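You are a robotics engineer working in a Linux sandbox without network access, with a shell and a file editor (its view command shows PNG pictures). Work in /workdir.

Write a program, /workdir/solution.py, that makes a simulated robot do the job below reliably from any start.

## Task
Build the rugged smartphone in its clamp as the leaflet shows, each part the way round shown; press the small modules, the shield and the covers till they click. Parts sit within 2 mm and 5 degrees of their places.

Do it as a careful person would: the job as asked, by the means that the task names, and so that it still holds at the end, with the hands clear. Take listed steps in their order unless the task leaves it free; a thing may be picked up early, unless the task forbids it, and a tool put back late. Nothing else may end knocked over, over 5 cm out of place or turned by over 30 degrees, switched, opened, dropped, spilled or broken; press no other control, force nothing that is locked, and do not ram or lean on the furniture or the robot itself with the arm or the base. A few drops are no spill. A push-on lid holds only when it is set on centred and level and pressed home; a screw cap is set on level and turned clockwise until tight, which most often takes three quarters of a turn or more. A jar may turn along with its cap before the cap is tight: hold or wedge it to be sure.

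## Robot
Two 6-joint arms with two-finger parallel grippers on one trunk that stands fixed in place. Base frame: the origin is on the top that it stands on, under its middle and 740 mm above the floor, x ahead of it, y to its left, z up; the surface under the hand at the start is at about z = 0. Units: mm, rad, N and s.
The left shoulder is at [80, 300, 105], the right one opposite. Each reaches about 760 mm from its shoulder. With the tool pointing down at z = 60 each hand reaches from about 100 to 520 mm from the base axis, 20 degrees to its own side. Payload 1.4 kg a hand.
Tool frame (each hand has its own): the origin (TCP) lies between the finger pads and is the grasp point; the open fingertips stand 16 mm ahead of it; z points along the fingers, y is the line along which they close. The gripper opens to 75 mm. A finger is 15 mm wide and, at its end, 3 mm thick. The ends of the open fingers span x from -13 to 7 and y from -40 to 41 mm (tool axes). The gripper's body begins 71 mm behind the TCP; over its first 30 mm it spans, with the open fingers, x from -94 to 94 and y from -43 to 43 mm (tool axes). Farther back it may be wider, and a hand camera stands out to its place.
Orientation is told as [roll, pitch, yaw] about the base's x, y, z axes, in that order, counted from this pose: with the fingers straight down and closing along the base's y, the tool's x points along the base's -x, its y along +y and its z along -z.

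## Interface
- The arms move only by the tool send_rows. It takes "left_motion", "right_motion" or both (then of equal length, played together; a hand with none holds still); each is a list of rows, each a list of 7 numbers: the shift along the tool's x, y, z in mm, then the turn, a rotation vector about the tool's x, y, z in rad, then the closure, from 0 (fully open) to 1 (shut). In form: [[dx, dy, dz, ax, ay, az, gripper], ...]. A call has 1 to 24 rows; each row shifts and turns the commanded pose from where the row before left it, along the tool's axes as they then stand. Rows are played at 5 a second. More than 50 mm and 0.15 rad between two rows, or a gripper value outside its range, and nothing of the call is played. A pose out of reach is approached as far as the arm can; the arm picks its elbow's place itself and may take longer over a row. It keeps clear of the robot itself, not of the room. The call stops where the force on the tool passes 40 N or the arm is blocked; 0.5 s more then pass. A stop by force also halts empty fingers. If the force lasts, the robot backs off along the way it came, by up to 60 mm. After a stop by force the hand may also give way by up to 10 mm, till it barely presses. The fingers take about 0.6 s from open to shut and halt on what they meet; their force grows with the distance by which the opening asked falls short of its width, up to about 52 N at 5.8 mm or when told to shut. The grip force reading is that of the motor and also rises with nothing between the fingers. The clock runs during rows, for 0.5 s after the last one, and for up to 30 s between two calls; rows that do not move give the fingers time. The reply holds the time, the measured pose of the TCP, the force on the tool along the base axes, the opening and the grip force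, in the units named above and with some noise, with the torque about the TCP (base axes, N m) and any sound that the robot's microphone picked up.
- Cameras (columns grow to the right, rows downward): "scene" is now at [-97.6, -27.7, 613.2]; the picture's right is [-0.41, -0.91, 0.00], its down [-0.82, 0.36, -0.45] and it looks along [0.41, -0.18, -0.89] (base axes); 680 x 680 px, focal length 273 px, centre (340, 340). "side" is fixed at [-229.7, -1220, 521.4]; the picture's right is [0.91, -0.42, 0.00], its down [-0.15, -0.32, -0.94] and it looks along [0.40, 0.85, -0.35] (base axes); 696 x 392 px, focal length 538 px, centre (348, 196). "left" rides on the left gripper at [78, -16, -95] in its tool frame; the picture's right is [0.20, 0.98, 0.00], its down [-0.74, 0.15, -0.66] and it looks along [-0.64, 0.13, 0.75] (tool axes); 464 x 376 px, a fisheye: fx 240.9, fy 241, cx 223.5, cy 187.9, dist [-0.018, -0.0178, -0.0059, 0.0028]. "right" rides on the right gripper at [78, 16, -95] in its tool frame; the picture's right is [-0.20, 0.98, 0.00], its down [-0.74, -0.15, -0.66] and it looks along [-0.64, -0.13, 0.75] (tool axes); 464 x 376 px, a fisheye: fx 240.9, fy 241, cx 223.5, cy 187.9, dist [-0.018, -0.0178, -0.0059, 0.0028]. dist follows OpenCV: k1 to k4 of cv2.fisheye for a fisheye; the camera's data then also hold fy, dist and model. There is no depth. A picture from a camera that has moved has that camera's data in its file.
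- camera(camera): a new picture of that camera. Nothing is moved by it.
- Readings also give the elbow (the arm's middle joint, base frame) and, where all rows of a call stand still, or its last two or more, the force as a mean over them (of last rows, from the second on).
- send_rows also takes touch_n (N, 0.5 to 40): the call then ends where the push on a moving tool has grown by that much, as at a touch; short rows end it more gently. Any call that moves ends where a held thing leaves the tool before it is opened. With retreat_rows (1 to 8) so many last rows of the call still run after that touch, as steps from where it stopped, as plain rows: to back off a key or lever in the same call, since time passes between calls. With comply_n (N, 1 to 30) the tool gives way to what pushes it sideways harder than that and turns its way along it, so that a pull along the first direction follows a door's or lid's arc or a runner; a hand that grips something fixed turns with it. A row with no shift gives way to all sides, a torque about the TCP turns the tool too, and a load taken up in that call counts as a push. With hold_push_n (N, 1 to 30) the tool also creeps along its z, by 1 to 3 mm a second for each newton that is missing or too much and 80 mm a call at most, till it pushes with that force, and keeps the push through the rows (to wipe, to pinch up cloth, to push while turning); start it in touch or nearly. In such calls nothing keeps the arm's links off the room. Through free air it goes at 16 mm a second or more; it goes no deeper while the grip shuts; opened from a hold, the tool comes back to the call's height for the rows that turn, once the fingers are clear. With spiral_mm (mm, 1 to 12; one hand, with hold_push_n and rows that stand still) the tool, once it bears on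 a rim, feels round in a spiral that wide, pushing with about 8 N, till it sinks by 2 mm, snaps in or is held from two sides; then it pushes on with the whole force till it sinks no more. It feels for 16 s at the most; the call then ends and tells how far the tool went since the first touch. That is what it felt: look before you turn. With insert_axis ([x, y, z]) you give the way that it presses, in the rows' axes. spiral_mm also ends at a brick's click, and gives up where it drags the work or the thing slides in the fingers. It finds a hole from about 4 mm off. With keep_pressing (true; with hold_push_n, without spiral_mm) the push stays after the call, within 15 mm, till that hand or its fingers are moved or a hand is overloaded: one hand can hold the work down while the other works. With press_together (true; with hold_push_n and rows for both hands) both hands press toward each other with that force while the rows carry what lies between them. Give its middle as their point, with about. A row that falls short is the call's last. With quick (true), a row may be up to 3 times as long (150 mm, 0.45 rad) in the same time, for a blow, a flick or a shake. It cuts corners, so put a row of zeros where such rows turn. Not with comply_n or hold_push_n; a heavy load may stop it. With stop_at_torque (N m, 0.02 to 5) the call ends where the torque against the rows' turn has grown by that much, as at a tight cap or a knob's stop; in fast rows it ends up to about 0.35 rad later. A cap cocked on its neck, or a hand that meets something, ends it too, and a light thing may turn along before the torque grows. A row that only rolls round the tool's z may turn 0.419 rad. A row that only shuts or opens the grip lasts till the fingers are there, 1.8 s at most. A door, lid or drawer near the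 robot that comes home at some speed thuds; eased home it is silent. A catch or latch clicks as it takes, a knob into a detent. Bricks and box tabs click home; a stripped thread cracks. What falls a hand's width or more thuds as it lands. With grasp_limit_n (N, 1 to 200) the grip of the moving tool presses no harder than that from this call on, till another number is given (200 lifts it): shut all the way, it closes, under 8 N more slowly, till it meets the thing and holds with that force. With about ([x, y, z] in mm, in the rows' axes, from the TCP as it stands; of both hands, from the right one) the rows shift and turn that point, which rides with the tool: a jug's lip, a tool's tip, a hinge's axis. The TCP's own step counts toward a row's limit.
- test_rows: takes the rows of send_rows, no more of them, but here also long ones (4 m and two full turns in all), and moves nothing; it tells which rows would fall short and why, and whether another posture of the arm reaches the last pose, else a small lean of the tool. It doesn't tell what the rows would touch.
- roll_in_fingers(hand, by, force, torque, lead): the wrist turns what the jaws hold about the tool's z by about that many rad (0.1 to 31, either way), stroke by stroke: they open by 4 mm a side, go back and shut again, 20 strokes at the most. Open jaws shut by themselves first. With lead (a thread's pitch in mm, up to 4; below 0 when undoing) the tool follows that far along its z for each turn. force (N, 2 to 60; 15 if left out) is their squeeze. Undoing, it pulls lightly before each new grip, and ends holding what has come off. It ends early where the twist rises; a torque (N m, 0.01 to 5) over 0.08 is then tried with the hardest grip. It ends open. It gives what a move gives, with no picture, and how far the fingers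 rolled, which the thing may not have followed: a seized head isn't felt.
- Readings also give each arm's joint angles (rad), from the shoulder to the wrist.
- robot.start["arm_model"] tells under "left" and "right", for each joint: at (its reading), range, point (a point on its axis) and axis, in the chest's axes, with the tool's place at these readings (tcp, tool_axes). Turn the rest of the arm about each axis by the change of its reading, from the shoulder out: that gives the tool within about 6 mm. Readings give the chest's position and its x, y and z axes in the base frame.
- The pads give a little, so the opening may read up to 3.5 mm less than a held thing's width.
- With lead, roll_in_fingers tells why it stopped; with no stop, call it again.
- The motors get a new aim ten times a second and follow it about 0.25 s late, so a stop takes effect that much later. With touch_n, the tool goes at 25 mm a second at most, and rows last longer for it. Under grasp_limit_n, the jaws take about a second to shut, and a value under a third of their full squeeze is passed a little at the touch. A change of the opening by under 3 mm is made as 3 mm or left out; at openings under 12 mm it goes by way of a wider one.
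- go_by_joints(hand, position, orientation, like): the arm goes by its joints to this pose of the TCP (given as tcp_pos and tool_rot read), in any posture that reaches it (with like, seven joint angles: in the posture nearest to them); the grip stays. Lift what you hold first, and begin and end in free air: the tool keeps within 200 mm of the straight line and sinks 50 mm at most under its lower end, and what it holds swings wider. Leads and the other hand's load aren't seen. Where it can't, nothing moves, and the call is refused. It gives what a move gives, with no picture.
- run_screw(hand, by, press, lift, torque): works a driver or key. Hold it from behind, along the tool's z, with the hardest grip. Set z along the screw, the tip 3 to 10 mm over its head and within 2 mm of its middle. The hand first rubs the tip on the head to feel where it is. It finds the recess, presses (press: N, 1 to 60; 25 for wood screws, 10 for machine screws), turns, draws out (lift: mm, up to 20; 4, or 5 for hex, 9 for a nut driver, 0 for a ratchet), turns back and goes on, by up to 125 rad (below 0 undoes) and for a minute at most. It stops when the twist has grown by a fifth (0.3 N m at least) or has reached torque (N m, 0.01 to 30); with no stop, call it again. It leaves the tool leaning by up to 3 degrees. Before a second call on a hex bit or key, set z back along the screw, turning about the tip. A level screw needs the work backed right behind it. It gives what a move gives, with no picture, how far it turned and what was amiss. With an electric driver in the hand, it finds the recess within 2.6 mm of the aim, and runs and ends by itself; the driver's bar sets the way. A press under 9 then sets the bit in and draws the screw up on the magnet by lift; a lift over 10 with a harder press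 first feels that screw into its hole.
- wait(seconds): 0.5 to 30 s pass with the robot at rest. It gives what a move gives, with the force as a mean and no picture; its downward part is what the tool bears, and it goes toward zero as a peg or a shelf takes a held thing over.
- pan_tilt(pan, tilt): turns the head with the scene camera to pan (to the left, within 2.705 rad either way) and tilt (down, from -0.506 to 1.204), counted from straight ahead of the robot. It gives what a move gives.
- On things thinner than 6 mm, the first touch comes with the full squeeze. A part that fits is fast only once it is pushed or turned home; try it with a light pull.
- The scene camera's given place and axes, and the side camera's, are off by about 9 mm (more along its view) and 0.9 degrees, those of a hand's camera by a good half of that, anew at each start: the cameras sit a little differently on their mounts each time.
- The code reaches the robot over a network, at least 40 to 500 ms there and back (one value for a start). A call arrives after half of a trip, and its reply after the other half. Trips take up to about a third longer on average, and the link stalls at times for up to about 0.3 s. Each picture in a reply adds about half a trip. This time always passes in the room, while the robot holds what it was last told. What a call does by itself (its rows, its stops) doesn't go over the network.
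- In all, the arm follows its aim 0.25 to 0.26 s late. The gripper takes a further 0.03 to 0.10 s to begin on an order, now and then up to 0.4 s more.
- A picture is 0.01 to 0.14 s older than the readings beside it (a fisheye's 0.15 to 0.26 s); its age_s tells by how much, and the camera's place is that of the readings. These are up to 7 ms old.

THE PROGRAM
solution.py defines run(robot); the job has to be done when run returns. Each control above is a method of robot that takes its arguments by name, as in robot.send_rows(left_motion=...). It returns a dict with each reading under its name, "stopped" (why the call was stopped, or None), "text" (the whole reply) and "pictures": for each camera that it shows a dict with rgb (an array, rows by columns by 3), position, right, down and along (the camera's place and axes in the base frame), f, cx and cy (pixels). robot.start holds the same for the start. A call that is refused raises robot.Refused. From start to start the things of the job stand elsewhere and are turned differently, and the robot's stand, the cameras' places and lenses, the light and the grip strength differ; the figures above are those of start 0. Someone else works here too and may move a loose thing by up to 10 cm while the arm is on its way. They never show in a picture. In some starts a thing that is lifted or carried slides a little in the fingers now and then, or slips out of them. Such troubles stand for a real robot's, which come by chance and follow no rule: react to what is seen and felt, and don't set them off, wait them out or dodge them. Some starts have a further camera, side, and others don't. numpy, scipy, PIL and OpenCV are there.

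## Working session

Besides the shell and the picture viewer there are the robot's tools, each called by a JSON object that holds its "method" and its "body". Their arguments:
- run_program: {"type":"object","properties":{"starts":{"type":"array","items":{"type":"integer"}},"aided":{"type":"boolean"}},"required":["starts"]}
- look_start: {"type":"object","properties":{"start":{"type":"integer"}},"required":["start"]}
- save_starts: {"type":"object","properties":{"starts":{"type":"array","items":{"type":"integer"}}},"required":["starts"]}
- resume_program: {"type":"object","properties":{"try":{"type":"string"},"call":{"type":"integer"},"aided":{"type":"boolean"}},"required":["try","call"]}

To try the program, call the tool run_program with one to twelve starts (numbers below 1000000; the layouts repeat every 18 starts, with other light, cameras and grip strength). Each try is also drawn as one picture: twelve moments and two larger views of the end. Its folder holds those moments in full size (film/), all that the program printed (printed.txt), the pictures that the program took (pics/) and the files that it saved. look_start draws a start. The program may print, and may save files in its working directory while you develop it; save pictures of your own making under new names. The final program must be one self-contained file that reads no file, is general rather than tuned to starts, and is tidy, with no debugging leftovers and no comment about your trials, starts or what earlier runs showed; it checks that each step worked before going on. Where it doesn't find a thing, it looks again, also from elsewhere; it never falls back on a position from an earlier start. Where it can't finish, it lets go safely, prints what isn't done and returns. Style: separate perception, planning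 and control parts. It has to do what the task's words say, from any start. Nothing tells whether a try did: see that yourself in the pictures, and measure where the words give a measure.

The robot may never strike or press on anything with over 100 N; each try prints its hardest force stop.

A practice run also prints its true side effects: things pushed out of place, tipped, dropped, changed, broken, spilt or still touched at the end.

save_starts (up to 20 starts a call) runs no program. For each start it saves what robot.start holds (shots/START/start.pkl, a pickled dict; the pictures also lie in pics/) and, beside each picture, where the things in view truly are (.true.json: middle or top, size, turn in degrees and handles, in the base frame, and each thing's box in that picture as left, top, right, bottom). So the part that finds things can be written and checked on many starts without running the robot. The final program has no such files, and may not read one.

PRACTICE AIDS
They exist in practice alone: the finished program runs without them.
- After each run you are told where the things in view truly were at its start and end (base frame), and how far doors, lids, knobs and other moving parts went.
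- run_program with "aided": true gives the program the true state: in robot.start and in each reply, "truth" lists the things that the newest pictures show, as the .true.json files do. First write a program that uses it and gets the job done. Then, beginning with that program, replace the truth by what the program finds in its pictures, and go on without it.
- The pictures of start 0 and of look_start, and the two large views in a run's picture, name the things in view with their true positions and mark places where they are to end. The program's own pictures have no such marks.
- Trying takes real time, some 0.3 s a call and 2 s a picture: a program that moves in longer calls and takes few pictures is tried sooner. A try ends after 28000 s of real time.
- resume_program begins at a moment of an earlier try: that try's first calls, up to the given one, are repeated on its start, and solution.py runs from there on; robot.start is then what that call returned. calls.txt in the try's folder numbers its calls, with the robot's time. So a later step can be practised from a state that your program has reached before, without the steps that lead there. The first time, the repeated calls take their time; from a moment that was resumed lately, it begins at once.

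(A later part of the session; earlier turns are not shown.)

```bash
cd /workdir && cat src/d_world.py src/e_find.py
```

```text
# ======================================================================================
# Perception: where the hands and the things truly are
# ======================================================================================

HANDS = ("left", "right")
JOINTS = [0, 1, 3, 4, 5, 6]
LINK_WEIGHTS = np.array([13.7, 10.8, 7.8, 7.8])


def read_pose(reply, hand):
    roll, pitch, yaw = reply[hand + "_tool_rot"]
    axes = rotation((0, 0, yaw)) @ rotation((0, pitch, 0)) @ rotation((roll, 0, 0)) @ DOWN
    return pose(reply[hand + "_tcp_pos"], axes)


class Chain:
    """The six joints of an arm: a swivel, three joints in one plane, a wrist that swings sideways, and a roll."""

    def __init__(self, start, hand):
        model = start["arm_model"][hand]
        chest = pose(start["chest position"], orthonormal(np.array(start["chest axes"]).T))
        self.rest, self.limits = np.array(model["at"])[JOINTS], np.array(model["range"])[JOINTS]
        self.points = moved(chest, np.array(model["point"])[JOINTS])
        self.axes = unit(np.array(model["axis"])[JOINTS]) @ chest[:3, :3].T
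        self.tool = chest @ pose(model["tcp"], orthonormal(np.array(model["tool_axes"]).T))
        wrist = self.points[5] + self.axes[5] * (self.axes[5] @ (self.points[4] - self.points[5]))
        self.wrist_in_tool = moved(inverse(self.tool), wrist)
        self.heading = np.arctan2(*(wrist - self.points[0])[1::-1])
        self.plane = np.cross(self.axes[1], UP) + 1j * UP
        self.links = np.diff(np.vstack([self.points[1:4], wrist]), axis=0) @ self.plane
        self.across = np.cross(self.axes[4], self.axes[5])

    def forward(self, angles):
        """The tool's pose, and a point on each joint's axis and its direction."""
        motion, points, axes = np.eye(4), [], []
        for axis, point, angle in zip(self.axes, self.points, angles - self.rest):
            points.append(moved(motion, point))
            axes.append(motion[:3, :3] @ axis)
            motion = motion @ screw(axis, point, angle)
        return motion @ self.tool, np.array(points), np.array(axes)

    def solve(self, tool):
        """Joint angles for a pose of the tool, whatever their limits; None if the arm is too short."""
        heading = np.arctan2(*(moved(tool, self.wrist_in_tool) - self.points[0])[1::-1])
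        swivel = wrapped(heading - self.heading) * np.sign(self.axes[0, 2])
        tool = screw(self.axes[0], self.points[0], -swivel) @ tool
        turn = tool[:3, :3] @ self.tool[:3, :3].T
        pointing, normal = turn @ self.axes[5], self.axes[1]
        swing = (np.arcsin(np.clip(normal @ pointing, -1, 1)) - np.arcsin(normal @ self.axes[5])) * np.sign(normal @ self.across)
        swung = rotation(self.axes[4] * swing)
        pitch = -np.angle((pointing @ self.plane) / (swung @ self.axes[5] @ self.plane))
        rolled = (rotation(normal * pitch) @ swung).T @ turn @ self.axes[4]
        roll = np.arctan2(-rolled @ self.across, rolled @ self.axes[4])
        upper, fore, hand = self.links
        span = (moved(tool, self.wrist_in_tool) - self.points[1]) @ self.plane - hand * np.exp(-1j * pitch)
        bend = (abs(span) ** 2 - abs(upper) ** 2 - abs(fore) ** 2) / (2 * abs(upper * fore))
        if abs(bend) > 1:
            return None
        elbow = np.arccos(bend) + np.angle(fore / upper)
        shoulder = -np.angle(span / (upper + fore * np.exp(-1j * elbow)))
        return self.rest + (swivel, shoulder, elbow, pitch - shoulder - elbow, swing, roll)

    def bend(self, angles):
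        """How far the elbow is from straight."""
        return angles[2] - self.rest[2] - np.angle(self.links[1] / self.links[0])

    def margin(self, angles):
        """How far the joints are from the nearest limit."""
        return -1.0 if angles is None else min((angles - self.limits[:, 0]).min(), (self.limits[:, 1] - angles).min())


class Posture:
    """An arm as its motors read it. direction tells for each joint which way it moved last."""

    def __init__(self, chain, angles, direction):
        self.angles, self.direction = angles, direction
        self.tool, self.points, self.axes = chain.forward(angles)
        centres = np.vstack([(self.points[1:4] + self.points[2:5]) / 2, 0.7 * self.points[5] + 0.3 * self.tool[:3, 3]])
        carried = np.arange(4) >= np.array([0, 0, 1, 2, 3, 3])[:, None]
        levers = np.einsum("jlc,jc->jl", centres - self.points[:, None], np.cross(-UP, self.axes))
        load = (levers * carried) @ LINK_WEIGHTS / 1000
        self.causes = np.stack([np.ones(6), load, direction, np.ones(6)])


# What a joint's true angle has beyond its reading: an offset, a sag for each N m of load, a slack against
# the way it last moved, and a drift that changes from posture to posture. Expected values and their spreads:
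JOINT_ERRORS = DEG * np.array([[0, 0, 0, 0, 0, 0], [0, 0.04, 0.1, 0.45, 0.85, 0.4],
                               [-0.1, -0.045, 0, 0, -0.04, -0.05], [0, 0, 0, 0, 0, 0]])
JOINT_SPREADS = DEG * np.array([[1.5, 1.2, 1.2, 2, 2, 2.5], [0, 0.03, 0.08, 0.3, 0.4, 0.3],
                                [0.03, 0.02, 0.02, 0.02, 0.02, 0.03], [0.07, 0.07, 0.05, 0.1, 0.18, 0.12]])
DRIFT_RANGE = 0.6
SLACK = np.maximum(np.abs(JOINT_ERRORS[2]), 0.04 * DEG)


class World:
    """A Kalman filter over the arms' errors, the cameras' mounts and the poses of all things.

    A frame is a pose in the base frame together with its twist's derivatives by the filter's states.
    A thing's holder is the hand or the phone that it moves with, or None for the table."""

    def __init__(self, start):
        self.values, self.slots, self.holder, self.covariance = {}, {}, {}, np.zeros((0, 0))
        self.chains = {hand: Chain(start, hand) for hand in HANDS}
        self.postures, self.gaps, self.lost, self.seated, self.sounds, self.leaflet = {}, {}, set(), set(), [], None
        for hand in HANDS:
            self.read(hand, start)
            mount = inverse(read_pose(start, hand)) @ Picture(start["pictures"][hand]).pose
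            self.set((hand, "joints"), JOINT_ERRORS.copy(), JOINT_SPREADS.ravel())
            self.set((hand, "stand"), np.eye(4), [0.7, 0.7, 0.7, 0.001, 0.001, 0.001])
            self.set((hand, "mount"), mount, [3.5, 3.5, 7, 0.01, 0.01, 0.01])
        self.set(("scene", "mount"), np.eye(4), [7, 7, 12, 0.015, 0.015, 0.015])

    def set(self, key, value, spread, holder=None):
        """Give a state a new value, and forget what was known of it."""
        if key not in self.slots:
            self.slots[key] = slice(len(self.covariance), len(self.covariance) + len(spread))
            self.covariance = np.pad(self.covariance, (0, len(spread)))
        self.values[key], self.holder[key] = value, holder
        self.lost.discard(key)
        self.covariance[self.slots[key]] = self.covariance[:, self.slots[key]] = 0
        self.loosen(key, spread)

    def loosen(self, key, spread):
        self.covariance[self.slots[key], self.slots[key]] += np.diag(np.square(spread))

    def read(self, hand, reply):
        """Take in an arm's newest readings."""
        chain, before = self.chains[hand], self.postures.get(hand)
        angles, direction = chain.solve(read_pose(reply, hand)), np.zeros(6)
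        self.gaps[hand] = reply[hand + "_finger_gap"]
        if angles is None:
            angles = np.array(reply[hand + "_joint angles"])[JOINTS]
        if before:
            step = angles - before.angles
            direction = np.clip(before.direction + step / SLACK, -1, 1)
            kept = np.ones(24)
            kept[18:] = np.exp(-(np.abs(step) + 0.3 * np.abs(step).max()) / DRIFT_RANGE)
            slot = self.slots[hand, "joints"]
            self.values[hand, "joints"] *= kept.reshape(4, 6)
            self.covariance[slot] *= kept[:, None]
            self.covariance[:, slot] *= kept
            self.loosen((hand, "joints"), JOINT_SPREADS.ravel() * np.sqrt(1 - kept ** 2))
        self.postures[hand] = Posture(chain, angles, direction)

    def _fixed(self, matrix):
        return matrix, np.zeros((6, len(self.covariance)))

    def _extended(self, frame, key):
        result, derivatives = frame[0] @ self.values[key], frame[1].copy()
        derivatives[:, self.slots[key]] += adjoint(result)
        return result, derivatives

    def tool(self, hand):
        posture = self.postures[hand]
        motion, derivatives = self._extended(self._fixed(np.eye(4)), (hand, "stand"))
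        errors, twists = (self.values[hand, "joints"] * posture.causes).sum(0), []
        for axis, point, error in zip(posture.axes, posture.points, errors):
            direction = motion[:3, :3] @ axis
            twists.append(np.r_[np.cross(moved(motion, point), direction), direction])
            motion = motion @ screw(axis, point, error)
        derivatives[:, self.slots[hand, "joints"]] = np.tile(np.transpose(twists), 4) * posture.causes.ravel()
        return motion @ posture.tool, derivatives

    def camera(self, picture):
        carrier = self.tool(picture.camera) if picture.camera in HANDS else self._fixed(picture.pose)
        return self._extended(carrier, (picture.camera, "mount"))

    def thing(self, name):
        if name in HANDS:
            return self.tool(name)
        return self._fixed(np.eye(4)) if name is None else self._extended(self.thing(self.holder[name]), name)

    def things(self):
        return [key for key in self.values if isinstance(key, str) and key not in self.lost]

    def where(self, name):
        return self.thing(name)[0]

    def seen_from(self, frame, name):
        """A thing's pose in a frame, and the derivatives of its own twist."""
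        place, derivatives = self.thing(name)
        return inverse(frame[0]) @ place, adjoint(inverse(place)) @ (derivatives - frame[1])

    def expect(self, picture, name):
        """A thing's pose in a picture's camera frame, and its covariance."""
        placement, derivatives = self.seen_from(self.camera(picture), name)
        return placement, derivatives @ self.covariance @ derivatives.T

    def hand_over(self, name, holder):
        self.values[name], derivatives = self.seen_from(self.thing(holder), name)
        change = np.eye(len(self.covariance))
        change[self.slots[name]] = derivatives
        self.covariance, self.holder[name] = change @ self.covariance @ change.T, holder

    def update(self, frame_of, name, found, information, pull, noise):
        """Take in the normal equations for a thing's twist from the pose found in a frame.

        noise is the covariance of the errors that those equations leave out."""
        damping = np.linalg.inv(np.eye(6) + information @ noise)
        information, pull, taken = damping @ information, damping @ pull, np.zeros(len(self.covariance))
        for _ in range(2):
            placement, derivatives = self.seen_from(frame_of(), name)
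            shared = self.covariance @ derivatives.T
            gain = shared @ np.linalg.inv(np.eye(6) + information @ derivatives @ shared)
            step = gain @ (pull - information @ (to_twist(inverse(found) @ placement) - derivatives @ taken)) - taken
            for key, slot in self.slots.items():
                if key[1] == "joints":
                    self.values[key] = self.values[key] + step[slot].reshape(4, 6)
                else:
                    self.values[key] = self.values[key] @ from_twist(step[slot])
            taken += step
        self.covariance -= gain @ information @ shared.T
        self.covariance = (self.covariance + self.covariance.T) / 2

    def touch(self, name, point, height, spread):
        """Take in the height of a point of a hand or a thing."""
        place = self.where(name)
        up = place[2, :3]
        row = np.r_[up, np.cross(point, up)] / spread
        self.update(lambda: self._fixed(np.eye(4)), name, place, np.outer(row, row),
                    row * (height - moved(place, point)[2]) / spread, np.zeros((6, 6)))

    def errors(self, hand, angles):
        """What the joints would truly have beyond their readings at these angles."""
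        posture = Posture(self.chains[hand], angles, np.zeros(6))
        return (self.values[hand, "joints"] * posture.causes)[:2].sum(0)

    def angles_for(self, hand, target):
        """The angles that the motors would read with the tool truly at the target; None if it is too far."""
        angles = self.chains[hand].solve(inverse(self.values[hand, "stand"]) @ target)
        return None if angles is None else angles - self.errors(hand, angles)
# ======================================================================================
# Perception: finding things whose place is not known
# ======================================================================================

SHAPES = {name: Shape(solids) for name, solids in {**SOLIDS, "phone": phone_solids()}.items()}


def find_phone(picture, camera):
    """The likeness and the pose of the best match for the clamp in a view of the whole table."""
    cell, height, far = 2.5, 17.0, 3000.0
    points = grid(300, 550, cell, height) + (350, 0, 0)
    image, rays, found = picture.sample(picture.project(moved(inverse(camera), points))), unit(grid(80, 135, cell, -far)), []
    for yaw in np.arange(-110, -69, 4) * DEG:
        labels, colours = cast([(SHAPES["phone"], flat_pose(0, 0, yaw, -far - height))], rays)
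        likeness = cv2.matchTemplate(image, cv2.GaussianBlur(picture.paint(colours)[labels], (0, 0), 0.8), cv2.TM_CCOEFF_NORMED)
        row, column = np.add(np.unravel_index(likeness.argmax(), likeness.shape), np.array(labels.shape) // 2)
        found.append((float(likeness.max()), flat_pose(*points[row, column, :2], yaw)))
    return max(found, key=lambda item: item[0])


def find_leaflet(views, phone):
    """The pose of the middle of the leaflet's lower edge, from pictures with their camera poses."""
    half, along = LEAFLET_WIDTH / 2, np.linspace(0, 1, 30)[:, None]
    edges = [((0, -half, 0), (0, half, 0), (0, 0, 1)), ((0, half, 0), (0, half, 160), (0, -1, 0)), ((0, -half, 0), (0, -half, 160), (0, 1, 0))]
    outline = np.array([[start + along * np.subtract(end, start) + np.multiply(inward, offset) for start, end, inward in edges]
                        for offset in (2, 7, -2, -7)]).reshape(2, -1, 3) @ rotation((0, LEAFLET_LEAN, 0)).T
    best = flat_pose(*phone[:2, 3] + (170, 0))
    for shifts, turns in ((grid(110, 260, 10, 0), np.arange(-12, 13, 4)), (grid(12, 16, 2, 0), np.arange(-3, 4))):
        places, found = shifts.reshape(-1, 3) + best[:3, 3], []
        for yaw in yaw_of(best) + turns * DEG:
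            contrast = np.zeros(len(places))
            for picture, camera in views:
                pixels = picture.project(moved(inverse(camera), places[:, None, None] + outline @ rotation((0, 0, yaw)).T))
                paper = [np.minimum(cv2.remap(picture.foreign, np.float32(pixels[:, side]), None, cv2.INTER_LINEAR), 0.5) for side in (0, 1)]
                contrast += ((paper[0] - paper[1]) * picture.inside(pixels).all(1)).sum(1)
            found.append((contrast.max(), flat_pose(*places[contrast.argmax(), :2], yaw)))
        best = max(found, key=lambda item: item[0])[1]
    return best


def scenery(leaflet, chains):
    """Rough shapes of what stands fixed on the table, each with its pose."""
    sheet = prism(rectangle(3, LEAFLET_WIDTH, 1.5), 0, LEAFLET_HEIGHT) @ rotation((0, LEAFLET_LEAN, 0)).T
    foot = Shape([solid(rectangle(76, 200), 20, (50, 50, 50)), solid(square(72), 145, (50, 50, 50))])
    return [(Shape([(sheet, (220, 220, 215), 1.0), solid(rectangle(193, LEAFLET_WIDTH, 96.5), 4, (220, 220, 215))]), leaflet),
            (Shape([solid(circle(90), 25, (90, 90, 90)), solid(square(44), 600, (50, 50, 50))]), pose()),
            *[(foot, pose(chain.points[0] * (1, 1, 0))) for chain in chains.values()]]


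def patches(picture, camera, bodies, within):
    """What lies on the table and is none of the bodies: the middle, the width and the colour of each patch."""
    foreign = picture.foreign > 0.22
    pixels = np.argwhere(foreign)[:, ::-1]
    rays = picture.rays(pixels)
    distance = (camera[2, 3] - 4) / np.maximum(-rays @ camera[2, :3], 1e-3)
    near = (distance < within + 80) & picture.inside(pixels)
    known = np.zeros(foreign.shape, np.uint8)
    known[foreign] = ~near
    known[pixels[near, 1], pixels[near, 0]] = cast(bodies, rays[near])[0] > 0
    free = ndimage.binary_fill_holes(foreign & (cv2.dilate(known, np.ones((3, 3))) == 0))
    depth = cv2.GaussianBlur(cv2.distanceTransform(np.uint8(free), cv2.DIST_L2, 5), (0, 0), 0.8)
    found = []
    while depth.max() > 1.5 and len(found) < 30:
        row, column = np.unravel_index(depth.argmax(), depth.shape)
        radius, ray = float(depth[row, column]), picture.rays(np.array([column, row], float))
        distance = (camera[2, 3] - 4) / max(-ray @ camera[2, :3], 1e-3)
        disc = cv2.circle(np.zeros_like(known), (int(column), int(row)), int(radius), 1, -1)
        if distance < within:
            found.append((moved(camera, ray * distance), 2 * radius * distance / picture.focal[0], picture.rgb[disc > 0].mean(0)))
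        cv2.circle(depth, (int(column), int(row)), int(1.8 * radius + 3), 0, -1)
    return found


def mean_colour(part):
    """The colour of a part's middle, as seen from all around at a slant."""
    shape, half, colours = SHAPES[part.name], part.size[:2].min() / 2, []
    for quarter in range(4):
        placement = pose((0, 0, 300), rotation((0.75 * np.pi, 0, 0))) @ flat_pose(0, 0, quarter * np.pi / 2 + 0.4, -4)
        labels, paints = cast([(shape, placement)], unit(grid(0.8 * half, 0.8 * half, half / 8, 300)))
        colours.append(paints[labels[labels > 0]].mean(0))
    return np.mean(colours, 0)


MEAN_COLOURS = {name: mean_colour(part) for name, part in PARTS.items()}


class Likeness:
    """How a shape at a pose compares with a picture; each figure goes up to 1.

    shown: the share of it that nothing hides. filled: the share of that which isn't bare table. colours: how
    well its colours agree. free: the share of its outline with no known thing behind it; clean: of that, bare table."""

    def __init__(self, picture, shape, placement, others):
        corners = picture.project(moved(placement, shape.corners))
        low, high = corners.min(0), corners.max(0)
        cell, border = np.clip((high - low).mean() / 50, 0.5, 3), 3.5 + 0.04 * (high - low).mean()
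        pixels = grid(*np.minimum((high - low) / 2 + border, 250), cell, 0)[..., :2] + (low + high) / 2
        rays, inside = picture.rays(pixels), picture.inside(pixels)
        labels, colours = cast([(shape, placement)] + list(others), rays)
        whole, own = cast([(shape, placement)], rays)[0] > 0, (labels > 0) & (labels <= len(shape.planes)) & inside
        self.shown, self.filled, self.colours, self.free, self.clean = own.sum() / max(whole.sum(), 1), 1.0, 0.0, 0.0, 0.0
        if own.sum() < 12:
            return
        apart = ndimage.distance_transform_edt(~whole) * cell
        rim = (apart > 1.8) & (apart <= border)
        open_rim = rim & inside & (labels == 0)
        foreign = cv2.remap(picture.foreign, np.float32(pixels), None, cv2.INTER_LINEAR) > 0.25
        model = cv2.GaussianBlur(picture.paint(colours)[labels], (0, 0), np.hypot(0.9, 0.7) / cell)
        error = (log_colours(cv2.GaussianBlur(picture.sample(pixels), (0, 0), 0.7 / cell)) - log_colours(model))[own]
        gloss = np.clip(np.median(error[:, 0]), -0.6, 0.7)
        tolerance = 0.22 + 0.25 * np.linalg.norm(log_colours(model)[own][:, 1:], axis=1)
        misfit = ((error[:, 0] - gloss) / 0.35) ** 2 + ((gloss + 0.15) / 0.9) ** 2 + (error[:, 1:] ** 2).sum(1) / tolerance ** 2
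        self.colours, self.filled = np.exp(-0.5 * misfit).mean(), foreign[own].mean()
        self.free, self.clean = open_rim.sum() / rim.sum(), (open_rim & ~foreign).sum() / max(open_rim.sum(), 1)


def may_be(part, picture, width, colour):
    """Whether a patch has roughly the width and the colour of a part."""
    expected = log_colours(picture.paint(MEAN_COLOURS[part.name]))
    difference = log_colours(colour) - expected
    return (0.5 < width / (part.size[:2].min() + 0.3 * part.size[2]) < 1.4 and -1.2 < difference[0] < 1.4
            and np.hypot(*difference[1:]) < 0.45 + 0.4 * np.hypot(*expected[1:]))


def fits_near(part, picture, guess, radius, others, lean=0.01):
    """Fits of a part at any turn near a guess, each with its likeness; the best first."""
    shape, period = SHAPES[part.name], 2 * np.pi / part.turns
    cell = max(0.8 * np.linalg.norm(guess[:3, 3]) / picture.focal[0], part.radius / 20)
    count = int(period / min(1.8 * cell / part.radius, 0.26)) + 1
    turns = wrapped(np.arange(count) * period / count, period)
    best, fits = search(picture, shape, guess, radius + 3 * cell, turns, cell, part.size[2] / 2, others)[0][1], []
    for turn in (0, np.pi) if part.turns == 1 else (0,):
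        fit = Fit(picture, shape, best @ flat_pose(0, 0, turn), [2 * cell, 2 * cell, 1 + 20 * lean, lean, lean, 0.15], others, limit=300)
        fit.likeness = Likeness(picture, shape, fit.pose, others)
        fit.score = fit.support * fit.likeness.colours * np.sqrt(fit.likeness.filled)
        fits.append(fit)
    return sorted(fits, key=lambda each: -each.score)
```

```bash
cd /workdir && cat src/f_sight.py src/h_hand.py dev/hooks.py
```

```text
# ======================================================================================
# Perception: taking pictures, and measuring the things in them
# ======================================================================================


def on_table(shift, turn):
    """The spread of a thing that lies flat on the table."""
    return np.array([shift, shift, 0.05, 1e-4, 1e-4, turn])


class Sight:
    """Takes pictures and tells the world what they show."""

    def __init__(self, robot, world):
        self.robot, self.world, self.finger_shapes, self.scenery = robot, world, {}, []

    def take(self, camera):
        return Picture(self.robot.camera(camera=camera)["pictures"][camera], camera)

    def shape(self, name):
        if name not in HANDS:
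            return SHAPES[name]
        gap = round(self.world.gaps[name], 1)
        if gap not in self.finger_shapes:
            self.finger_shapes[gap] = Shape(finger_solids(gap), outline_only=True)
        return self.finger_shapes[gap]

    def in_front(self, picture, name, placement=None, slack=0.0):
        """The other things, in the camera's frame, that may show beside or before this one."""
        camera = inverse(self.world.camera(picture)[0])
        placement = camera @ self.world.where(name) if placement is None else placement
        radius = np.linalg.norm(self.shape(name).corners, axis=1).max() + slack
        bodies = []
        for other in self.world.things() + [picture.camera] * (picture.camera in HANDS):
            place = camera @ self.world.where(other)
            reach = radius / np.linalg.norm(placement[:3, 3]) + (
                np.linalg.norm(self.shape(other).corners, axis=1).max() / np.linalg.norm(place[:3, 3]))
            if other != name and np.linalg.norm(unit(place[:3, 3]) - unit(placement[:3, 3])) < reach:
                bodies.append((self.shape(other), place))
        return bodies

    def _noise(self, picture, name, placement):
        """The errors that remain in a fit because a shape is not quite like the real thing."""
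        eye = inverse(placement)[:3, 3]
        distance, size = np.linalg.norm(eye), np.ptp(self.shape(name).corners[:, :2], axis=0).mean()
        blur = 0.12 * distance / picture.focal[0]
        noise = np.diag([blur ** 2] * 3 + [(2 * blur / size) ** 2] * 3)
        noise[:3, :3] += np.outer(eye, eye) * (2.5 * blur / size) ** 2
        return noise

    def fit(self, picture, name, radius=0.0, turn=0.0):
        """The best fit of a thing near where it is expected, or within a radius and a turn of there."""
        guess, spread = self.world.expect(picture, name)
        shape, distance = self.shape(name), np.linalg.norm(guess[:3, 3])
        pixel, size = distance / picture.focal[0], np.ptp(shape.corners, axis=0)
        radius = max(radius, 3 * np.sqrt(spread[0, 0] + spread[1, 1] + spread[2, 2]))
        turn = max(turn, 3 * np.sqrt(spread[5, 5]))
        others = self.in_front(picture, name, guess, radius)
        if name not in HANDS and max(radius, turn * size.max() / 2) > 5 * pixel:
            cell = max(1.2 * pixel, size.max() / 90)
            step = min(2.5 * cell / size.max(), 0.2)
            turns = np.arange(-(turn // step), turn // step + 1) * step
            height = FLOOR if name == "phone" else size[2] - 1
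            guess = search(picture, shape, guess, radius + 2 * cell, turns, cell, height, others)[0][1]
            spread = spread + np.diag(np.square([cell, cell, 0, 0, 0, step]))
        spread = spread + np.diag(np.square([0.3, 0.3, 0.3, 0.003, 0.003, 0.003]))
        if name in HANDS and radius > 8:
            tries = [Fit(picture, shape, shifted(guess, (x, y, 0)), 2 * spread, others, (6, 4, 2, 1.5), 250)
                     for x in (-5, 0, 5) for y in (-5, 0, 5)]
            guess = max(tries, key=lambda each: each.support).pose
        fit = Fit(picture, shape, guess, 2 * spread, others, (4, 2, 1.5), 900 if name == "phone" else 500)
        expected, spread = self.world.expect(picture, name)
        error, covariance = to_twist(inverse(fit.pose) @ expected), spread + self._noise(picture, name, fit.pose)
        weight = np.linalg.solve(np.eye(6) + fit.information @ covariance, fit.information)
        error -= np.linalg.solve(fit.information + np.linalg.inv(covariance), fit.pull)
        fit.surprise = float(error @ weight @ error)
        return fit

    def accept(self, picture, name, fit):
        self.world.update(lambda: self.world.camera(picture), name, fit.pose, fit.information, fit.pull,
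                          self._noise(picture, name, fit.pose))

    def measure(self, picture, name, support=0.5):
        """Take in a thing's pose from a picture, if it is found where it is expected."""
        fit = self.fit(picture, name)
        good = fit.support >= support and fit.surprise <= 40 and fit.count >= 25
        TRACE(name, fit, good)
        if good:
            self.accept(picture, name, fit)
        return good

    def shows(self, picture, name, within):
        place = self.world.expect(picture, name)[0][:3, 3]
        return np.linalg.norm(place) < within and place[2] > 0 and picture.inside(picture.project(place), 12)

    def likeness(self, picture, name):
        return Likeness(picture, SHAPES[name], self.world.expect(picture, name)[0], self.in_front(picture, name))

    def _lay(self, picture, name, fit):
        """Start afresh with a part that was found lying on the table."""
        place = self.world.camera(picture)[0] @ fit.pose
        self.world.set(name, flat_pose(*place[:2, 3], yaw_of(place)), on_table(30, 0.3))
        self.accept(picture, name, fit)

    def _track(self, picture, name):
        """Measure a part that nothing should have moved; one that has gone from the table counts as lost."""
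        expected = self.likeness(picture, name)
        if expected.shown < 0.5:
            return False
        if self.measure(picture, name, 0.58):
            return True
        if self.world.holder[name] is None and expected.shown > 0.9 and expected.filled < 0.35:
            NOTE("lost", name)
            self.world.lost.add(name)
        return False

    def _follow(self, picture, name):
        """Measure a part in the hand or on the phone, which may have slid."""
        for spread in ([1.5, 1.5, 1.5, 0.08, 0.08, 0.08], [2.5, 2.5, 2.5, 0.2, 0.2, 0.2], None):
            if self.measure(picture, name, 0.55):
                return True
            if spread:
                self.world.loosen(name, spread)
        return False

    def _inspect(self, picture, name):
        """Measure a part on the table anew, whichever way round it lies."""
        part, (guess, spread) = PARTS[name], self.world.expect(picture, name)
        radius = 5 + 3 * np.sqrt(spread[0, 0] + spread[1, 1])
        fits = fits_near(part, picture, guess, radius, self.in_front(picture, name, guess, radius))
        fit = fits[0]
        NOTE("inspect", name, [(each.score, each.support, each.likeness.clean, each.likeness.shown) for each in fits], apart(fit.pose, guess))
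        if fit.score < 0.12 or fit.support < 0.6 or fit.likeness.clean < 0.75:
            self.world.lost.add(name)
            return False
        if apart(fit.pose, guess)[1] > 0.2 or not self.measure(picture, name, 0.58):
            self._lay(picture, name, fit)
        return True

    def _discover(self, picture, seen):
        """Find parts in the patches on the table that nothing known explains."""
        world, camera = self.world, self.world.camera(picture)[0]
        names = [name for name in world.things() if name in seen or name == "phone" or world.holder[name]] + [picture.camera]
        bodies = [(self.shape(name), inverse(camera) @ world.where(name)) for name in names]
        bodies += [(shape, inverse(camera) @ place) for shape, place in self.scenery]
        for point, width, colour in patches(picture, camera, bodies, 400):
            if point[0] < 0 or cast(bodies, unit(moved(inverse(camera), point[None])))[0].any():
                continue
            found = []
            for name, part in PARTS.items():
                if name not in seen and not world.holder.get(name) and may_be(part, picture, width, colour):
                    fit = fits_near(part, picture, inverse(camera) @ flat_pose(*point[:2]), 0.6 * part.radius, bodies)[0]
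                    found.append((fit.score * fit.likeness.clean ** 2, name, fit))
            score, name, fit = max(found, key=lambda item: item[0], default=(0, None, None))
            if score > (0.25 if name in world.things() else 0.15) and fit.support > 0.58 and (
                    fit.likeness.clean > 0.86 and fit.likeness.shown > 0.85 and fit.likeness.free > 0.55):
                NOTE("found", name, score, (camera @ fit.pose)[:2, 3], name in world.things())
                self._lay(picture, name, fit)
                seen.add(name)
                bodies.append((SHAPES[name], fit.pose))

    def look(self, hand, focus=None, anew=False):
        """Take a picture with a hand's camera and measure all that it shows; gives the names of those things.

        focus is the part at work; with anew, nothing but its rough place is taken for granted."""
        world, picture, seen = self.world, self.take(hand), set()
        NOTE("look", hand, focus)
        if self.shows(picture, "phone", 330) and self.measure(picture, "phone", 0.4):
            seen.add("phone")
        self.measure(picture, hand, 0.3)
        if focus:
            if world.holder[focus]:
                found = self._follow(picture, focus)
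            else:
                found = not anew and self.measure(picture, focus) or self._inspect(picture, focus)
            seen |= {focus} if found else set()
        for name in world.things():
            if name in PARTS and name != focus and self.shows(picture, name, 230 if world.holder[name] else 380):
                seen |= {name} if self._track(picture, name) else set()
        if self.scenery:
            self._discover(picture, seen)
        self.picture = picture
        return seen
# ======================================================================================
# Control: one hand
# ======================================================================================

FULL_GAP = 75.0


class Hand:
    """Moves a hand to true poses. command is the pose that the motors were last told."""

    def __init__(self, robot, world, name):
        self.robot, self.world, self.name = robot, world, name
        self.command, self.closure, self.reply = world.postures[name].tool, 0.0, robot.start

    def tool(self):
        return self.world.where(self.name)

    def gap(self):
        return self.world.gaps[self.name]

    def send(self, rows, **options):
        """Play twists from the commanded pose on; tells whether all of them were played."""
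        for first in range(0, len(rows), 24):
            part = rows[first:first + 24]
            self.reply = self.robot.send_rows(
                **{self.name + "_motion": [[*map(float, row), self.closure] for row in part]}, **options)
            self.world.read(self.name, self.reply)
            CALL(self, part, options)
            if self.reply["stopped"] or "out of reach" in self.reply["text"]:
                self.command = self.world.postures[self.name].tool
                return False
            for row in part:
                self.command = self.command @ from_twist(row)
        return True

    def play(self, commands, step=45.0, **options):
        rows, before = [], self.command
        for command in commands:
            twist = to_twist(inverse(before) @ command)
            count = int(max(np.linalg.norm(twist[:3]) / step, np.linalg.norm(twist[3:]) / 0.145)) + 1
            between = [before @ from_twist(twist * i / count) for i in range(count + 1)]
            rows += [to_twist(inverse(a) @ b) for a, b in zip(between, between[1:])]
            before = command
        return self.send(rows, **options)

    def follow(self, poses, **options):
        """Go through true poses, as far as the model of the arm's errors tells."""
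        chain = self.world.chains[self.name]
        angles = [self.world.angles_for(self.name, tool) for tool in poses]
        return self.play([chain.forward(each)[0] for each in angles if each is not None], **options)

    def nudge(self, target, gain=1.0, **options):
        """Move the command by what the tool lacks of a true pose."""
        return self.play([self.command @ from_twist(gain * to_twist(inverse(self.tool()) @ target))], **options)

    def miss(self, target):
        """How far the fingertips are from a pose: sideways, upward and in angle."""
        error = tip_of(self.tool()) - tip_of(target)
        return np.hypot(*error[:2]), error[2], np.linalg.norm(to_twist(inverse(target) @ self.tool())[3:])

    def settle(self, target, sideways=0.5, upward=0.7, tries=12):
        """Nudge the hand, whose joints stick and jump, till it is near enough to a true pose."""
        for _ in range(tries):
            aside, above, turn = self.miss(target)
            if aside <= sideways and abs(above) <= upward and turn < 0.012:
                return True
            if not self.nudge(target, 0.9):
                break
        return False

    def set_gap(self, gap, **options):
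        self.closure = float(np.clip(1 - gap / FULL_GAP, 0, 1))
        return self.send([np.zeros(6)], **options)
import pickle, time
np.set_printoptions(precision=2,suppress=True,linewidth=200)
LOGF=open('log.txt','w'); REC=[]
def LOG(*a): print(*a,file=LOGF,flush=True)
def TRACE(name,fit,good): LOG('    fit %-20s sup %.2f n %d sur %.1f %s'%(name,fit.support,fit.count,fit.surprise,'' if good else 'REJECTED'))
def CALL(hand,rows,options):
    r=hand.reply; h=hand.name; extra=[l for l in r['text'].split('\n') if not re.match(r'(t:|left|right|chest|head)',l)]
    LOG('  %s t%.1f n%d'%(h[0],r['t'],len(rows)),np.sum(rows,0)[:3],options or '','tip',tip_of(hand.tool()),'F',r[h+'_contact_force'],'gap',r[h+'_finger_gap'],r[h+'_grip_force'],r['stopped'] or '',extra or '')
class Rec:
    Refused=None
    def __init__(s,robot): s.r=robot; s.start=robot.start; s.Refused=robot.Refused; s.truth={}; s.note(robot.start); REC.append(('start',{},robot.start))
    def note(s,r):
        for t in r.get('truth') or []: s.truth[t['name']]=t
    def __getattr__(s,n):
        def f(**k):
            r=getattr(s.r,n)(**k); s.note(r); REC.append((n,k,r)); return r
        return f
def dump(extra=None): pickle.dump((REC,extra),open('rec.pkl','wb'))
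```

```bash
cd /workdir && cat src/g_plan.py
```

```text
# ======================================================================================
# Planning: what is in the way, how to take a part, and how to get there
# ======================================================================================

TIP = np.array([1.5, 0.0, 16.0])
TIP_HALF_WIDTH = 5.0
TRAVEL_HEIGHT = 62.0
PICK_PLAY = 6.0
TILTS = (0.0, -0.12, -0.24, -0.36, -0.48, 0.15, 0.3, 0.45)
FINGER_POINTS = np.array([section[corner] + across * (section[corner + 1] - section[corner])
                          for section in [FINGER[i] + share * (FINGER[i + 1] - FINGER[i])
                                          for i, shares in ((0, (0, 0.2, 0.45, 0.7)), (1, (0, 0.3, 0.6, 1))) for share in shares]
                          for corner in (0, 2) for across in (0, 0.5, 1)]
                         + [(x, y, TIP[2]) for x in (-3.5, 1.5, 6.5) for y in (0, 2.6)])
BODY_POINTS = np.array([(-52, 0, -108), (0, 0, -108), (58, 0, -105), (-44, 0, -145)])


def tip_of(tool):
    return moved(tool, TIP)


def tool_at(tip, yaw, tilt=0.0):
    """The tool with its fingertips at a point; a tilt below zero lowers the camera's side."""
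    return pose(tip, rotation((0, 0, yaw)) @ rotation((0, tilt, 0)) @ DOWN) @ pose(-TIP)


def parked(hand):
    side = 1 if hand == "left" else -1
    return tool_at((266, side * 441, 120), side * 0.6)


class Hold:
    """One way of holding a part: tool is the tool's pose in the part's frame."""

    def __init__(self, hand, grip, quarter, tilt):
        self.hand, self.tilt, self.side = hand, tilt, (hand, grip[0], quarter)
        _, x, y, self.width, self.height = grip
        self.tool = tool_at((x, y, self.height + TIP_HALF_WIDTH * abs(np.sin(tilt))), quarter * np.pi / 2, tilt)


def holds_of(grips):
    return [Hold(hand, grip, quarter, tilt) for hand in HANDS for grip in grips
            for quarter in ((1, 3) if grip[0] == "x" else (0, 2)) for tilt in TILTS]


class Room:
    """Everything that a hand has to keep clear of while the other is parked, as boxes with margins."""

    def __init__(self, world, hand, without=None):
        self.world, self.hand, self.chain = world, hand, world.chains[hand]
        boxes = [(pose((0, 0, 400)), (22, 22, 400), 12), (pose(), (45, 45, 25), 4)]
        if world.leaflet is not None:
            phone, sheet = world.where("phone"), world.leaflet @ pose(axes=rotation((0, LEAFLET_LEAN, 0)))
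            boxes += [(sheet @ pose((90, 0, LEAFLET_HEIGHT / 2 - 20)), (90, LEAFLET_WIDTH / 2 + 3, LEAFLET_HEIGHT / 2 + 20), 7),
                      (world.leaflet @ pose((96, 0, 0)), (96, LEAFLET_WIDTH / 2, 5), 4),
                      (phone, (123, 43.5, 7), 1.5), (phone @ pose((114, 0, 0)), (10, 9, 23), 2)]
            boxes += [(phone @ pose((side * 89, 0, 0)), (7, 27, 18), 0.5) for side in (1, -1)]
            boxes += [(phone @ pose((side * 80.75, 0, 0)), (1.5, 39, 22), 0) for side in (1, -1)]
            boxes += [(phone @ pose((0, side * 37.55, 0)), (82, 1.5, 22), 0) for side in (1, -1)]
        for name in world.things():
            if name in PARTS and name != without and world.holder[name] not in HANDS:
                place = world.where(name)
                boxes += [(place @ pose((points.min(0) + points.max(0)) / 2), np.ptp(points, axis=0) / 2, 0 if world.holder[name] else 2)
                          for points, _, _ in SOLIDS[name] if np.ptp(points[:, 2]) > 0.5]
        for arm, chain in world.chains.items():
            foot = pose(chain.points[0] * (1, 1, 0))
            boxes += [(foot, (38, 100, 8), 4), (foot, (36, 36, 145), 3)]
            if arm != hand:
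                tool, joints, _ = chain.forward(chain.solve(parked(arm)))
                boxes += [(pose(centre), (42, 42, 42), 15)
                          for centre in np.vstack([self._arm_points(joints, 1), moved(tool, BODY_POINTS), tool[:3, 3]])]
        self.frames = np.array([inverse(box[0])[:3] for box in boxes])
        self.halves, self.margins = np.array([box[1] for box in boxes]), np.array([box[2] for box in boxes])

    @staticmethod
    def _arm_points(joints, first):
        return np.array([joints[i] + share * (joints[i + 1] - joints[i]) for i in range(first, 3) for share in (0.33, 0.67, 1)]
                        + [joints[4]])

    def distance(self, points, radii=0.0):
        """How far balls are from the nearest box, beyond its margin."""
        outside = np.abs(self.frames[:, :, :3] @ points.T + self.frames[:, :, 3:]) - self.halves[:, :, None]
        distance = np.linalg.norm(np.maximum(outside, 0), axis=1) + np.minimum(outside.max(1), 0)
        return (distance - self.margins[:, None] - radii).min(0)

    def around_fingers(self, tool, gap):
        finger = FINGER_POINTS + (0, gap / 2, 0)
        return self.distance(moved(tool, np.vstack([finger, finger * (1, -1, 1)]))).min()

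    def around_arm(self, tool, margin=0.04):
        """The room around the gripper's body and the arm; below zero also if the pose is out of reach."""
        angles = self.world.angles_for(self.hand, tool)
        if self.chain.margin(angles) < margin:
            return -50.0
        joints = self.chain.forward(angles)[1]
        balls = np.vstack([moved(tool, BODY_POINTS), self._arm_points(joints, 2)[1:]])
        upper_arm = joints[1] + np.linspace(0, 0.6, 4)[:, None] * (joints[2] - joints[1])
        own = np.linalg.norm(balls[:4, None] - upper_arm, axis=2).min() - 80
        return min(self.distance(balls, 42).min(), own, balls[:, 2].min() - 50)

    def eased(self, tool, margin=0.06):
        """The pose, leaning about the fingertips as far as the wrist needs."""
        for _ in range(8):
            angles = self.world.angles_for(self.hand, tool)
            excess = 0.15 if angles is None else angles[3] - self.chain.limits[3, 1] + margin
            if excess <= 0:
                break
            tip = tip_of(tool)
            tool = screw(unit(np.cross(tip - self.chain.points[0], UP)), tip, min(excess + 0.005, 0.3)) @ tool
        return tool

    def _leg(self, start, end):
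        """Poses along a straight line between two poses, kept off the arm's own foot."""
        foot = self.chain.points[0] * (1, 1, 0)
        tips, facing = [tip_of(start) - foot, tip_of(end) - foot], []
        for tip, tool in zip(tips, (start, end)):
            local = rotation((0, 0, -np.arctan2(tip[1], tip[0]))) @ tool[:3, :3] @ DOWN
            yaw = np.arctan2(local[1, 0] - local[0, 1], local[0, 0] + local[1, 1])
            facing.append(np.r_[yaw, rotation_vector(local @ rotation((0, 0, -yaw)))])
        radii = [np.hypot(*tip[:2]) for tip in tips]
        count = int(max(np.linalg.norm(tips[1] - tips[0]) / 35, np.abs(facing[1] - facing[0]).max() / 0.14)) + 1
        poses = []
        for share in np.arange(1, count + 1) / count:
            tip, turn = tips[0] + share * (tips[1] - tips[0]), facing[0] + share * (facing[1] - facing[0])
            least = min(radii[0] + 900 * share, radii[1] + 900 * (1 - share), 240, max(radii))
            tip[:2] *= max(1, least / np.hypot(*tip[:2]))
            axes = rotation((0, 0, np.arctan2(tip[1], tip[0]))) @ rotation(turn[1:]) @ rotation((0, 0, turn[0])) @ DOWN
            poses.append(self.eased(pose(tip + foot, axes) @ pose(-TIP), 0.06 if share < 1 else 0.02))
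        return poses

    def route(self, start, end, gap):
        """Poses from one pose to another: up, across by the way with the most room, and down."""
        high = [self.eased(shifted(tool, UP * max(TRAVEL_HEIGHT - tip_of(tool)[2], 0))) for tool in (start, end)]
        foot, best = self.chain.points[0] * (1, 1, 0), None
        stops = [None] + [tool_at(foot + (radius * np.cos(heading), radius * np.sin(heading), TRAVEL_HEIGHT + 15), heading)
                          for radius in (270, 210, 330) for heading in (0, -0.5, 0.5, -0.9, 0.9)]
        for stop in stops:
            poses = self._leg(*high) if stop is None else self._leg(high[0], stop) + self._leg(stop, high[1])
            room = min(min(self.around_arm(tool, 0.0), self.around_fingers(tool, gap)) for tool in poses)
            if best is None or room > best[0] + 1:
                best = room, poses
            if room > 0:
                break
        rise = [self.eased(shifted(start, UP * lift), 0.02) for lift in (12, 25) if lift < tip_of(high[0])[2] - tip_of(start)[2]]
        return rise + high[:1] + best[1] + [end]

    def cost(self, tool, gap, slack=0.0):
        """How awkward it is to work at a pose; infinite if it can't be done."""
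        arm = self.around_arm(tool, 0.07 - 0.015 * slack)
        fingers = self.around_fingers(tool, gap) if arm > -2 * slack else -np.inf
        if fingers < -slack or self.around_arm(self.eased(shifted(tool, UP * (TRAVEL_HEIGHT - tip_of(tool)[2])))) < -2 * slack:
            return np.inf
        angles, tilt = self.world.angles_for(self.hand, tool), np.arccos(min(-tool[2, 2], 1.0))
        return (3 * tilt ** 2 + 0.3 * tilt + 2 * max(0.15 - self.chain.margin(angles), 0) + 0.25 * max(2.5 - fingers, 0)
                + 0.02 * max(10 - arm, 0) + 2.5 * max(1.1 - self.chain.bend(angles), 0) ** 2)


class Move:
    """A hold, and where the part goes with it: a place in the phone's frame, or a spot on the table."""

    def __init__(self, part, hold, place=None, spot=None):
        self.part, self.hold, self.place, self.spot = part, hold, place, spot


class Planner:
    """Chooses holds, spots on the table and points of view."""

    def __init__(self, world):
        self.world, self.setbacks, self.views = world, collections.Counter(), []
        self.cells = grid(330, 840, 30, 0).reshape(-1, 3) + (330, 0, 0)
        reach = np.min([np.hypot(*(self.cells - chain.points[0])[:, :2].T) for chain in world.chains.values()], 0)
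        self.cells = self.cells[(reach > 70) & (reach < 600)]

    def _rooms(self, part):
        return {hand: Room(self.world, hand, part.name) for hand in HANDS}

    def _takings(self, part, rooms, holds):
        """The costs of the holds with which a part can be taken from where it lies."""
        lying, play = levelled(self.world.where(part.name)), 2 if self.world.holder[part.name] else PICK_PLAY
        for slack in (0.0, 1.5):
            costs = {hold: rooms[hold.hand].cost(lying @ hold.tool, hold.width + play, slack) for hold in holds}
            costs = {hold: cost + 0.4 * self.setbacks[part.name, hold.side] for hold, cost in costs.items() if cost < np.inf}
            if costs:
                break
        return costs

    def _seatings(self, part, rooms, holds):
        """For each hold with which a part can go into the phone, the cost and the place."""
        phone, found = self.world.where("phone"), {}
        for slack in (0.0, 1.0):
            for hold, place in itertools.product(holds, part.places):
                cost = 1.5 * rooms[hold.hand].cost(phone @ place @ hold.tool, hold.width, slack)
                if cost < found.get(hold, (np.inf,))[0]:
                    found[hold] = cost, place
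            if found:
                break
        return {hold: (cost + 0.4 * self.setbacks[part.name, hold.side], place) for hold, (cost, place) in found.items()}

    @staticmethod
    def _best_few(costs):
        best = {}
        for hold in sorted(costs, key=costs.get):
            best.setdefault(hold.side, hold)
        return {hold: costs[hold] for hold in list(best.values())[:4]}

    def _detour(self, part, rooms, takings, seatings):
        """The cost of the best way by a free spot on the table, the hold that takes the part there, and the spot."""
        takings, seatings = self._best_few(takings), self._best_few(seatings)
        spots = grid(170, 480, 30, 0).reshape(-1, 3) + (290, 0, 0)
        spots = spots[rooms["left"].distance(spots + 4 * UP) > part.radius + 14]
        effort = sum(np.linalg.norm(spots - self.world.where(name)[:3, 3], axis=1) for name in (part.name, "phone")) / 1500
        for hand in {next(iter(holds)).hand for holds in (takings, seatings) if holds}:
            effort += np.maximum(np.abs(np.hypot(*(spots - self.world.chains[hand].points[0])[:, :2].T) - 290) - 50, 0) / 200
        best = np.inf, None, None
        for rank, index in enumerate(np.argsort(effort)[:60]):
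            for yaw in np.arange(12) * np.pi / 6:
                spot = flat_pose(*spots[index, :2], yaw)
                there, hold = min(((cost + rooms[hold.hand].cost(spot @ hold.tool, hold.width + 2 * PICK_PLAY), hold)
                                   for hold, cost in takings.items()), key=lambda item: item[0])
                if there < best[0]:
                    there += min((cost + rooms[each.hand].cost(spot @ each.tool, each.width + 2 * PICK_PLAY)
                                  for each, cost in seatings.items()), default=0)
                    best = min(best, (there, hold, spot), key=lambda item: item[0])
            if best[0] < min(takings.values()) + min(seatings.values(), default=0) + 0.2 + 0.05 * rank:
                break
        return best

    def next_move(self, part):
        """The next move toward a part's place; None if there is none."""
        rooms, holds = self._rooms(part), holds_of(part.grips)
        takings, seatings = self._takings(part, rooms, holds), self._seatings(part, rooms, holds)
        if not takings:
            return self._clearing(part)
        direct = {hold: takings[hold] + seatings[hold][0] for hold in takings if hold in seatings}
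        hold, seating_costs = min(direct, key=direct.get, default=None), {hold: cost for hold, (cost, _) in seatings.items()}
        toll = 0.7 * (1 + self.setbacks[part.name, "detour"])
        if seatings and direct.get(hold, np.inf) > min(takings.values()) + min(seating_costs.values()) + toll:
            cost, carrying, spot = self._detour(part, rooms, takings, seating_costs)
            NOTE("detour", cost, direct.get(hold))
            if cost + toll < direct.get(hold, np.inf):
                return Move(part, carrying, spot=spot)
        NOTE("direct", direct.get(hold))
        return hold and Move(part, hold, place=seatings[hold][1])

    def _clearing(self, part):
        """A move that takes a neighbour out of the way of a part."""
        world = self.world
        gaps = {other: apart(world.where(other.name), world.where(part.name))[0] - other.radius - part.radius
                for other in PARTS.values() if other is not part and other.name in world.things() and not world.holder[other.name]}
        for other in sorted(gaps, key=gaps.get):
            rooms = self._rooms(other)
            takings = self._takings(other, rooms, holds_of(other.grips)) if gaps[other] < 25 else None
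            _, hold, spot = self._detour(other, rooms, takings, {}) if takings else (0, None, None)
            if hold:
                return Move(other, hold, spot=spot)
        return None

    def spot_for(self, part, hold):
        """A free spot for a part that is in the hand; None if there is none."""
        rooms = self._rooms(part)
        seatings = {each: cost for each, (cost, _) in self._seatings(part, rooms, holds_of(part.grips)).items()}
        return self._detour(part, rooms, {hold: 0.0}, seatings)[2]

    def pressing(self, part, working):
        """The hold with which shut fingertips press on a part's top; None if there is none."""
        _, x, y, _, _ = part.grips[0]
        rooms, lying = self._rooms(part), levelled(self.world.where(part.name))
        costs = {hold: rooms[hold.hand].cost(lying @ hold.tool, 0, 0.5) + 0.5 * (hold.hand != working)
                 + 0.1 * apart(lying @ hold.tool, self.world.where(hold.hand))[1] + 0.3 * self.setbacks[part.name, "press", hold.side]
                 for hold in holds_of([(axis, x, y, 0, part.size[2]) for axis in "xy"])}
        hold = min(costs, key=costs.get)
        return hold if costs[hold] < np.inf else None

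    def phone_views(self, hand):
        """Poses from which a hand's camera sees the phone from several sides."""
        phone, foot = self.world.where("phone")[:3, 3] * (1, 1, 0), self.world.chains[hand].points[0] * (1, 1, 0)
        for turn, ahead, height, tilt in ((0, 20, 105, 0), (0.9, 6, 75, 0), (-0.9, 6, 75, 0), (0, 0, 60, -0.3)):
            yaw = np.arctan2(*(phone - foot)[1::-1]) + turn
            span = phone + ahead * np.array([np.cos(yaw), np.sin(yaw), 0]) - foot
            yield tool_at(foot + unit(span) * min(np.linalg.norm(span), 480) + height * UP, yaw, tilt)

    def prepare_views(self, lenses, scenery):
        """Work out which cells of the table the cameras show from the poses that the hands can take."""
        for hand in HANDS:
            room, mount, lens = Room(self.world, hand), self.world.values[hand, "mount"], lenses[hand]
            foot, fingers = room.chain.points[0] * (1, 1, 0), (Shape(finger_solids(0)), inverse(mount))
            for radius, heading, turn in itertools.product((190, 280, 370, 440), np.arange(-100, 101, 25) * DEG, (0, -1.1, 1.1, -1.9, 1.9)):
                tool = room.eased(tool_at(foot + (radius * np.cos(heading), radius * np.sin(heading), 110), heading + turn))
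                if min(room.around_arm(tool), room.around_fingers(tool, 0)) > 8:
                    camera = inverse(tool @ mount)
                    cells = moved(camera, self.cells)
                    shown = lens.inside(lens.project(cells), 30) & (np.linalg.norm(cells, axis=1) < 350)
                    shown &= ~hidden([fingers] + [(shape, camera @ place) for shape, place in scenery], cells)
                    self.views.append((hand, tool, shown))

    def search_views(self, centre, spread, working):
        """Hands and poses that show the table around a point; each place comes up again from elsewhere."""
        interest, views = np.exp(-np.hypot(*(self.cells - centre)[:, :2].T) / spread) + 0.002, list(self.views)
        while views:
            tips = {hand: tip_of(self.world.where(hand)) for hand in HANDS}
            worth = [interest[shown].sum() * (1 if hand == working else 0.5) / (600 + np.linalg.norm(tip_of(tool) - tips[hand]))
                     for hand, tool, shown in views]
            working, tool, shown = views.pop(int(np.argmax(worth)))
            interest[shown] *= 0.08
            yield working, tool
```

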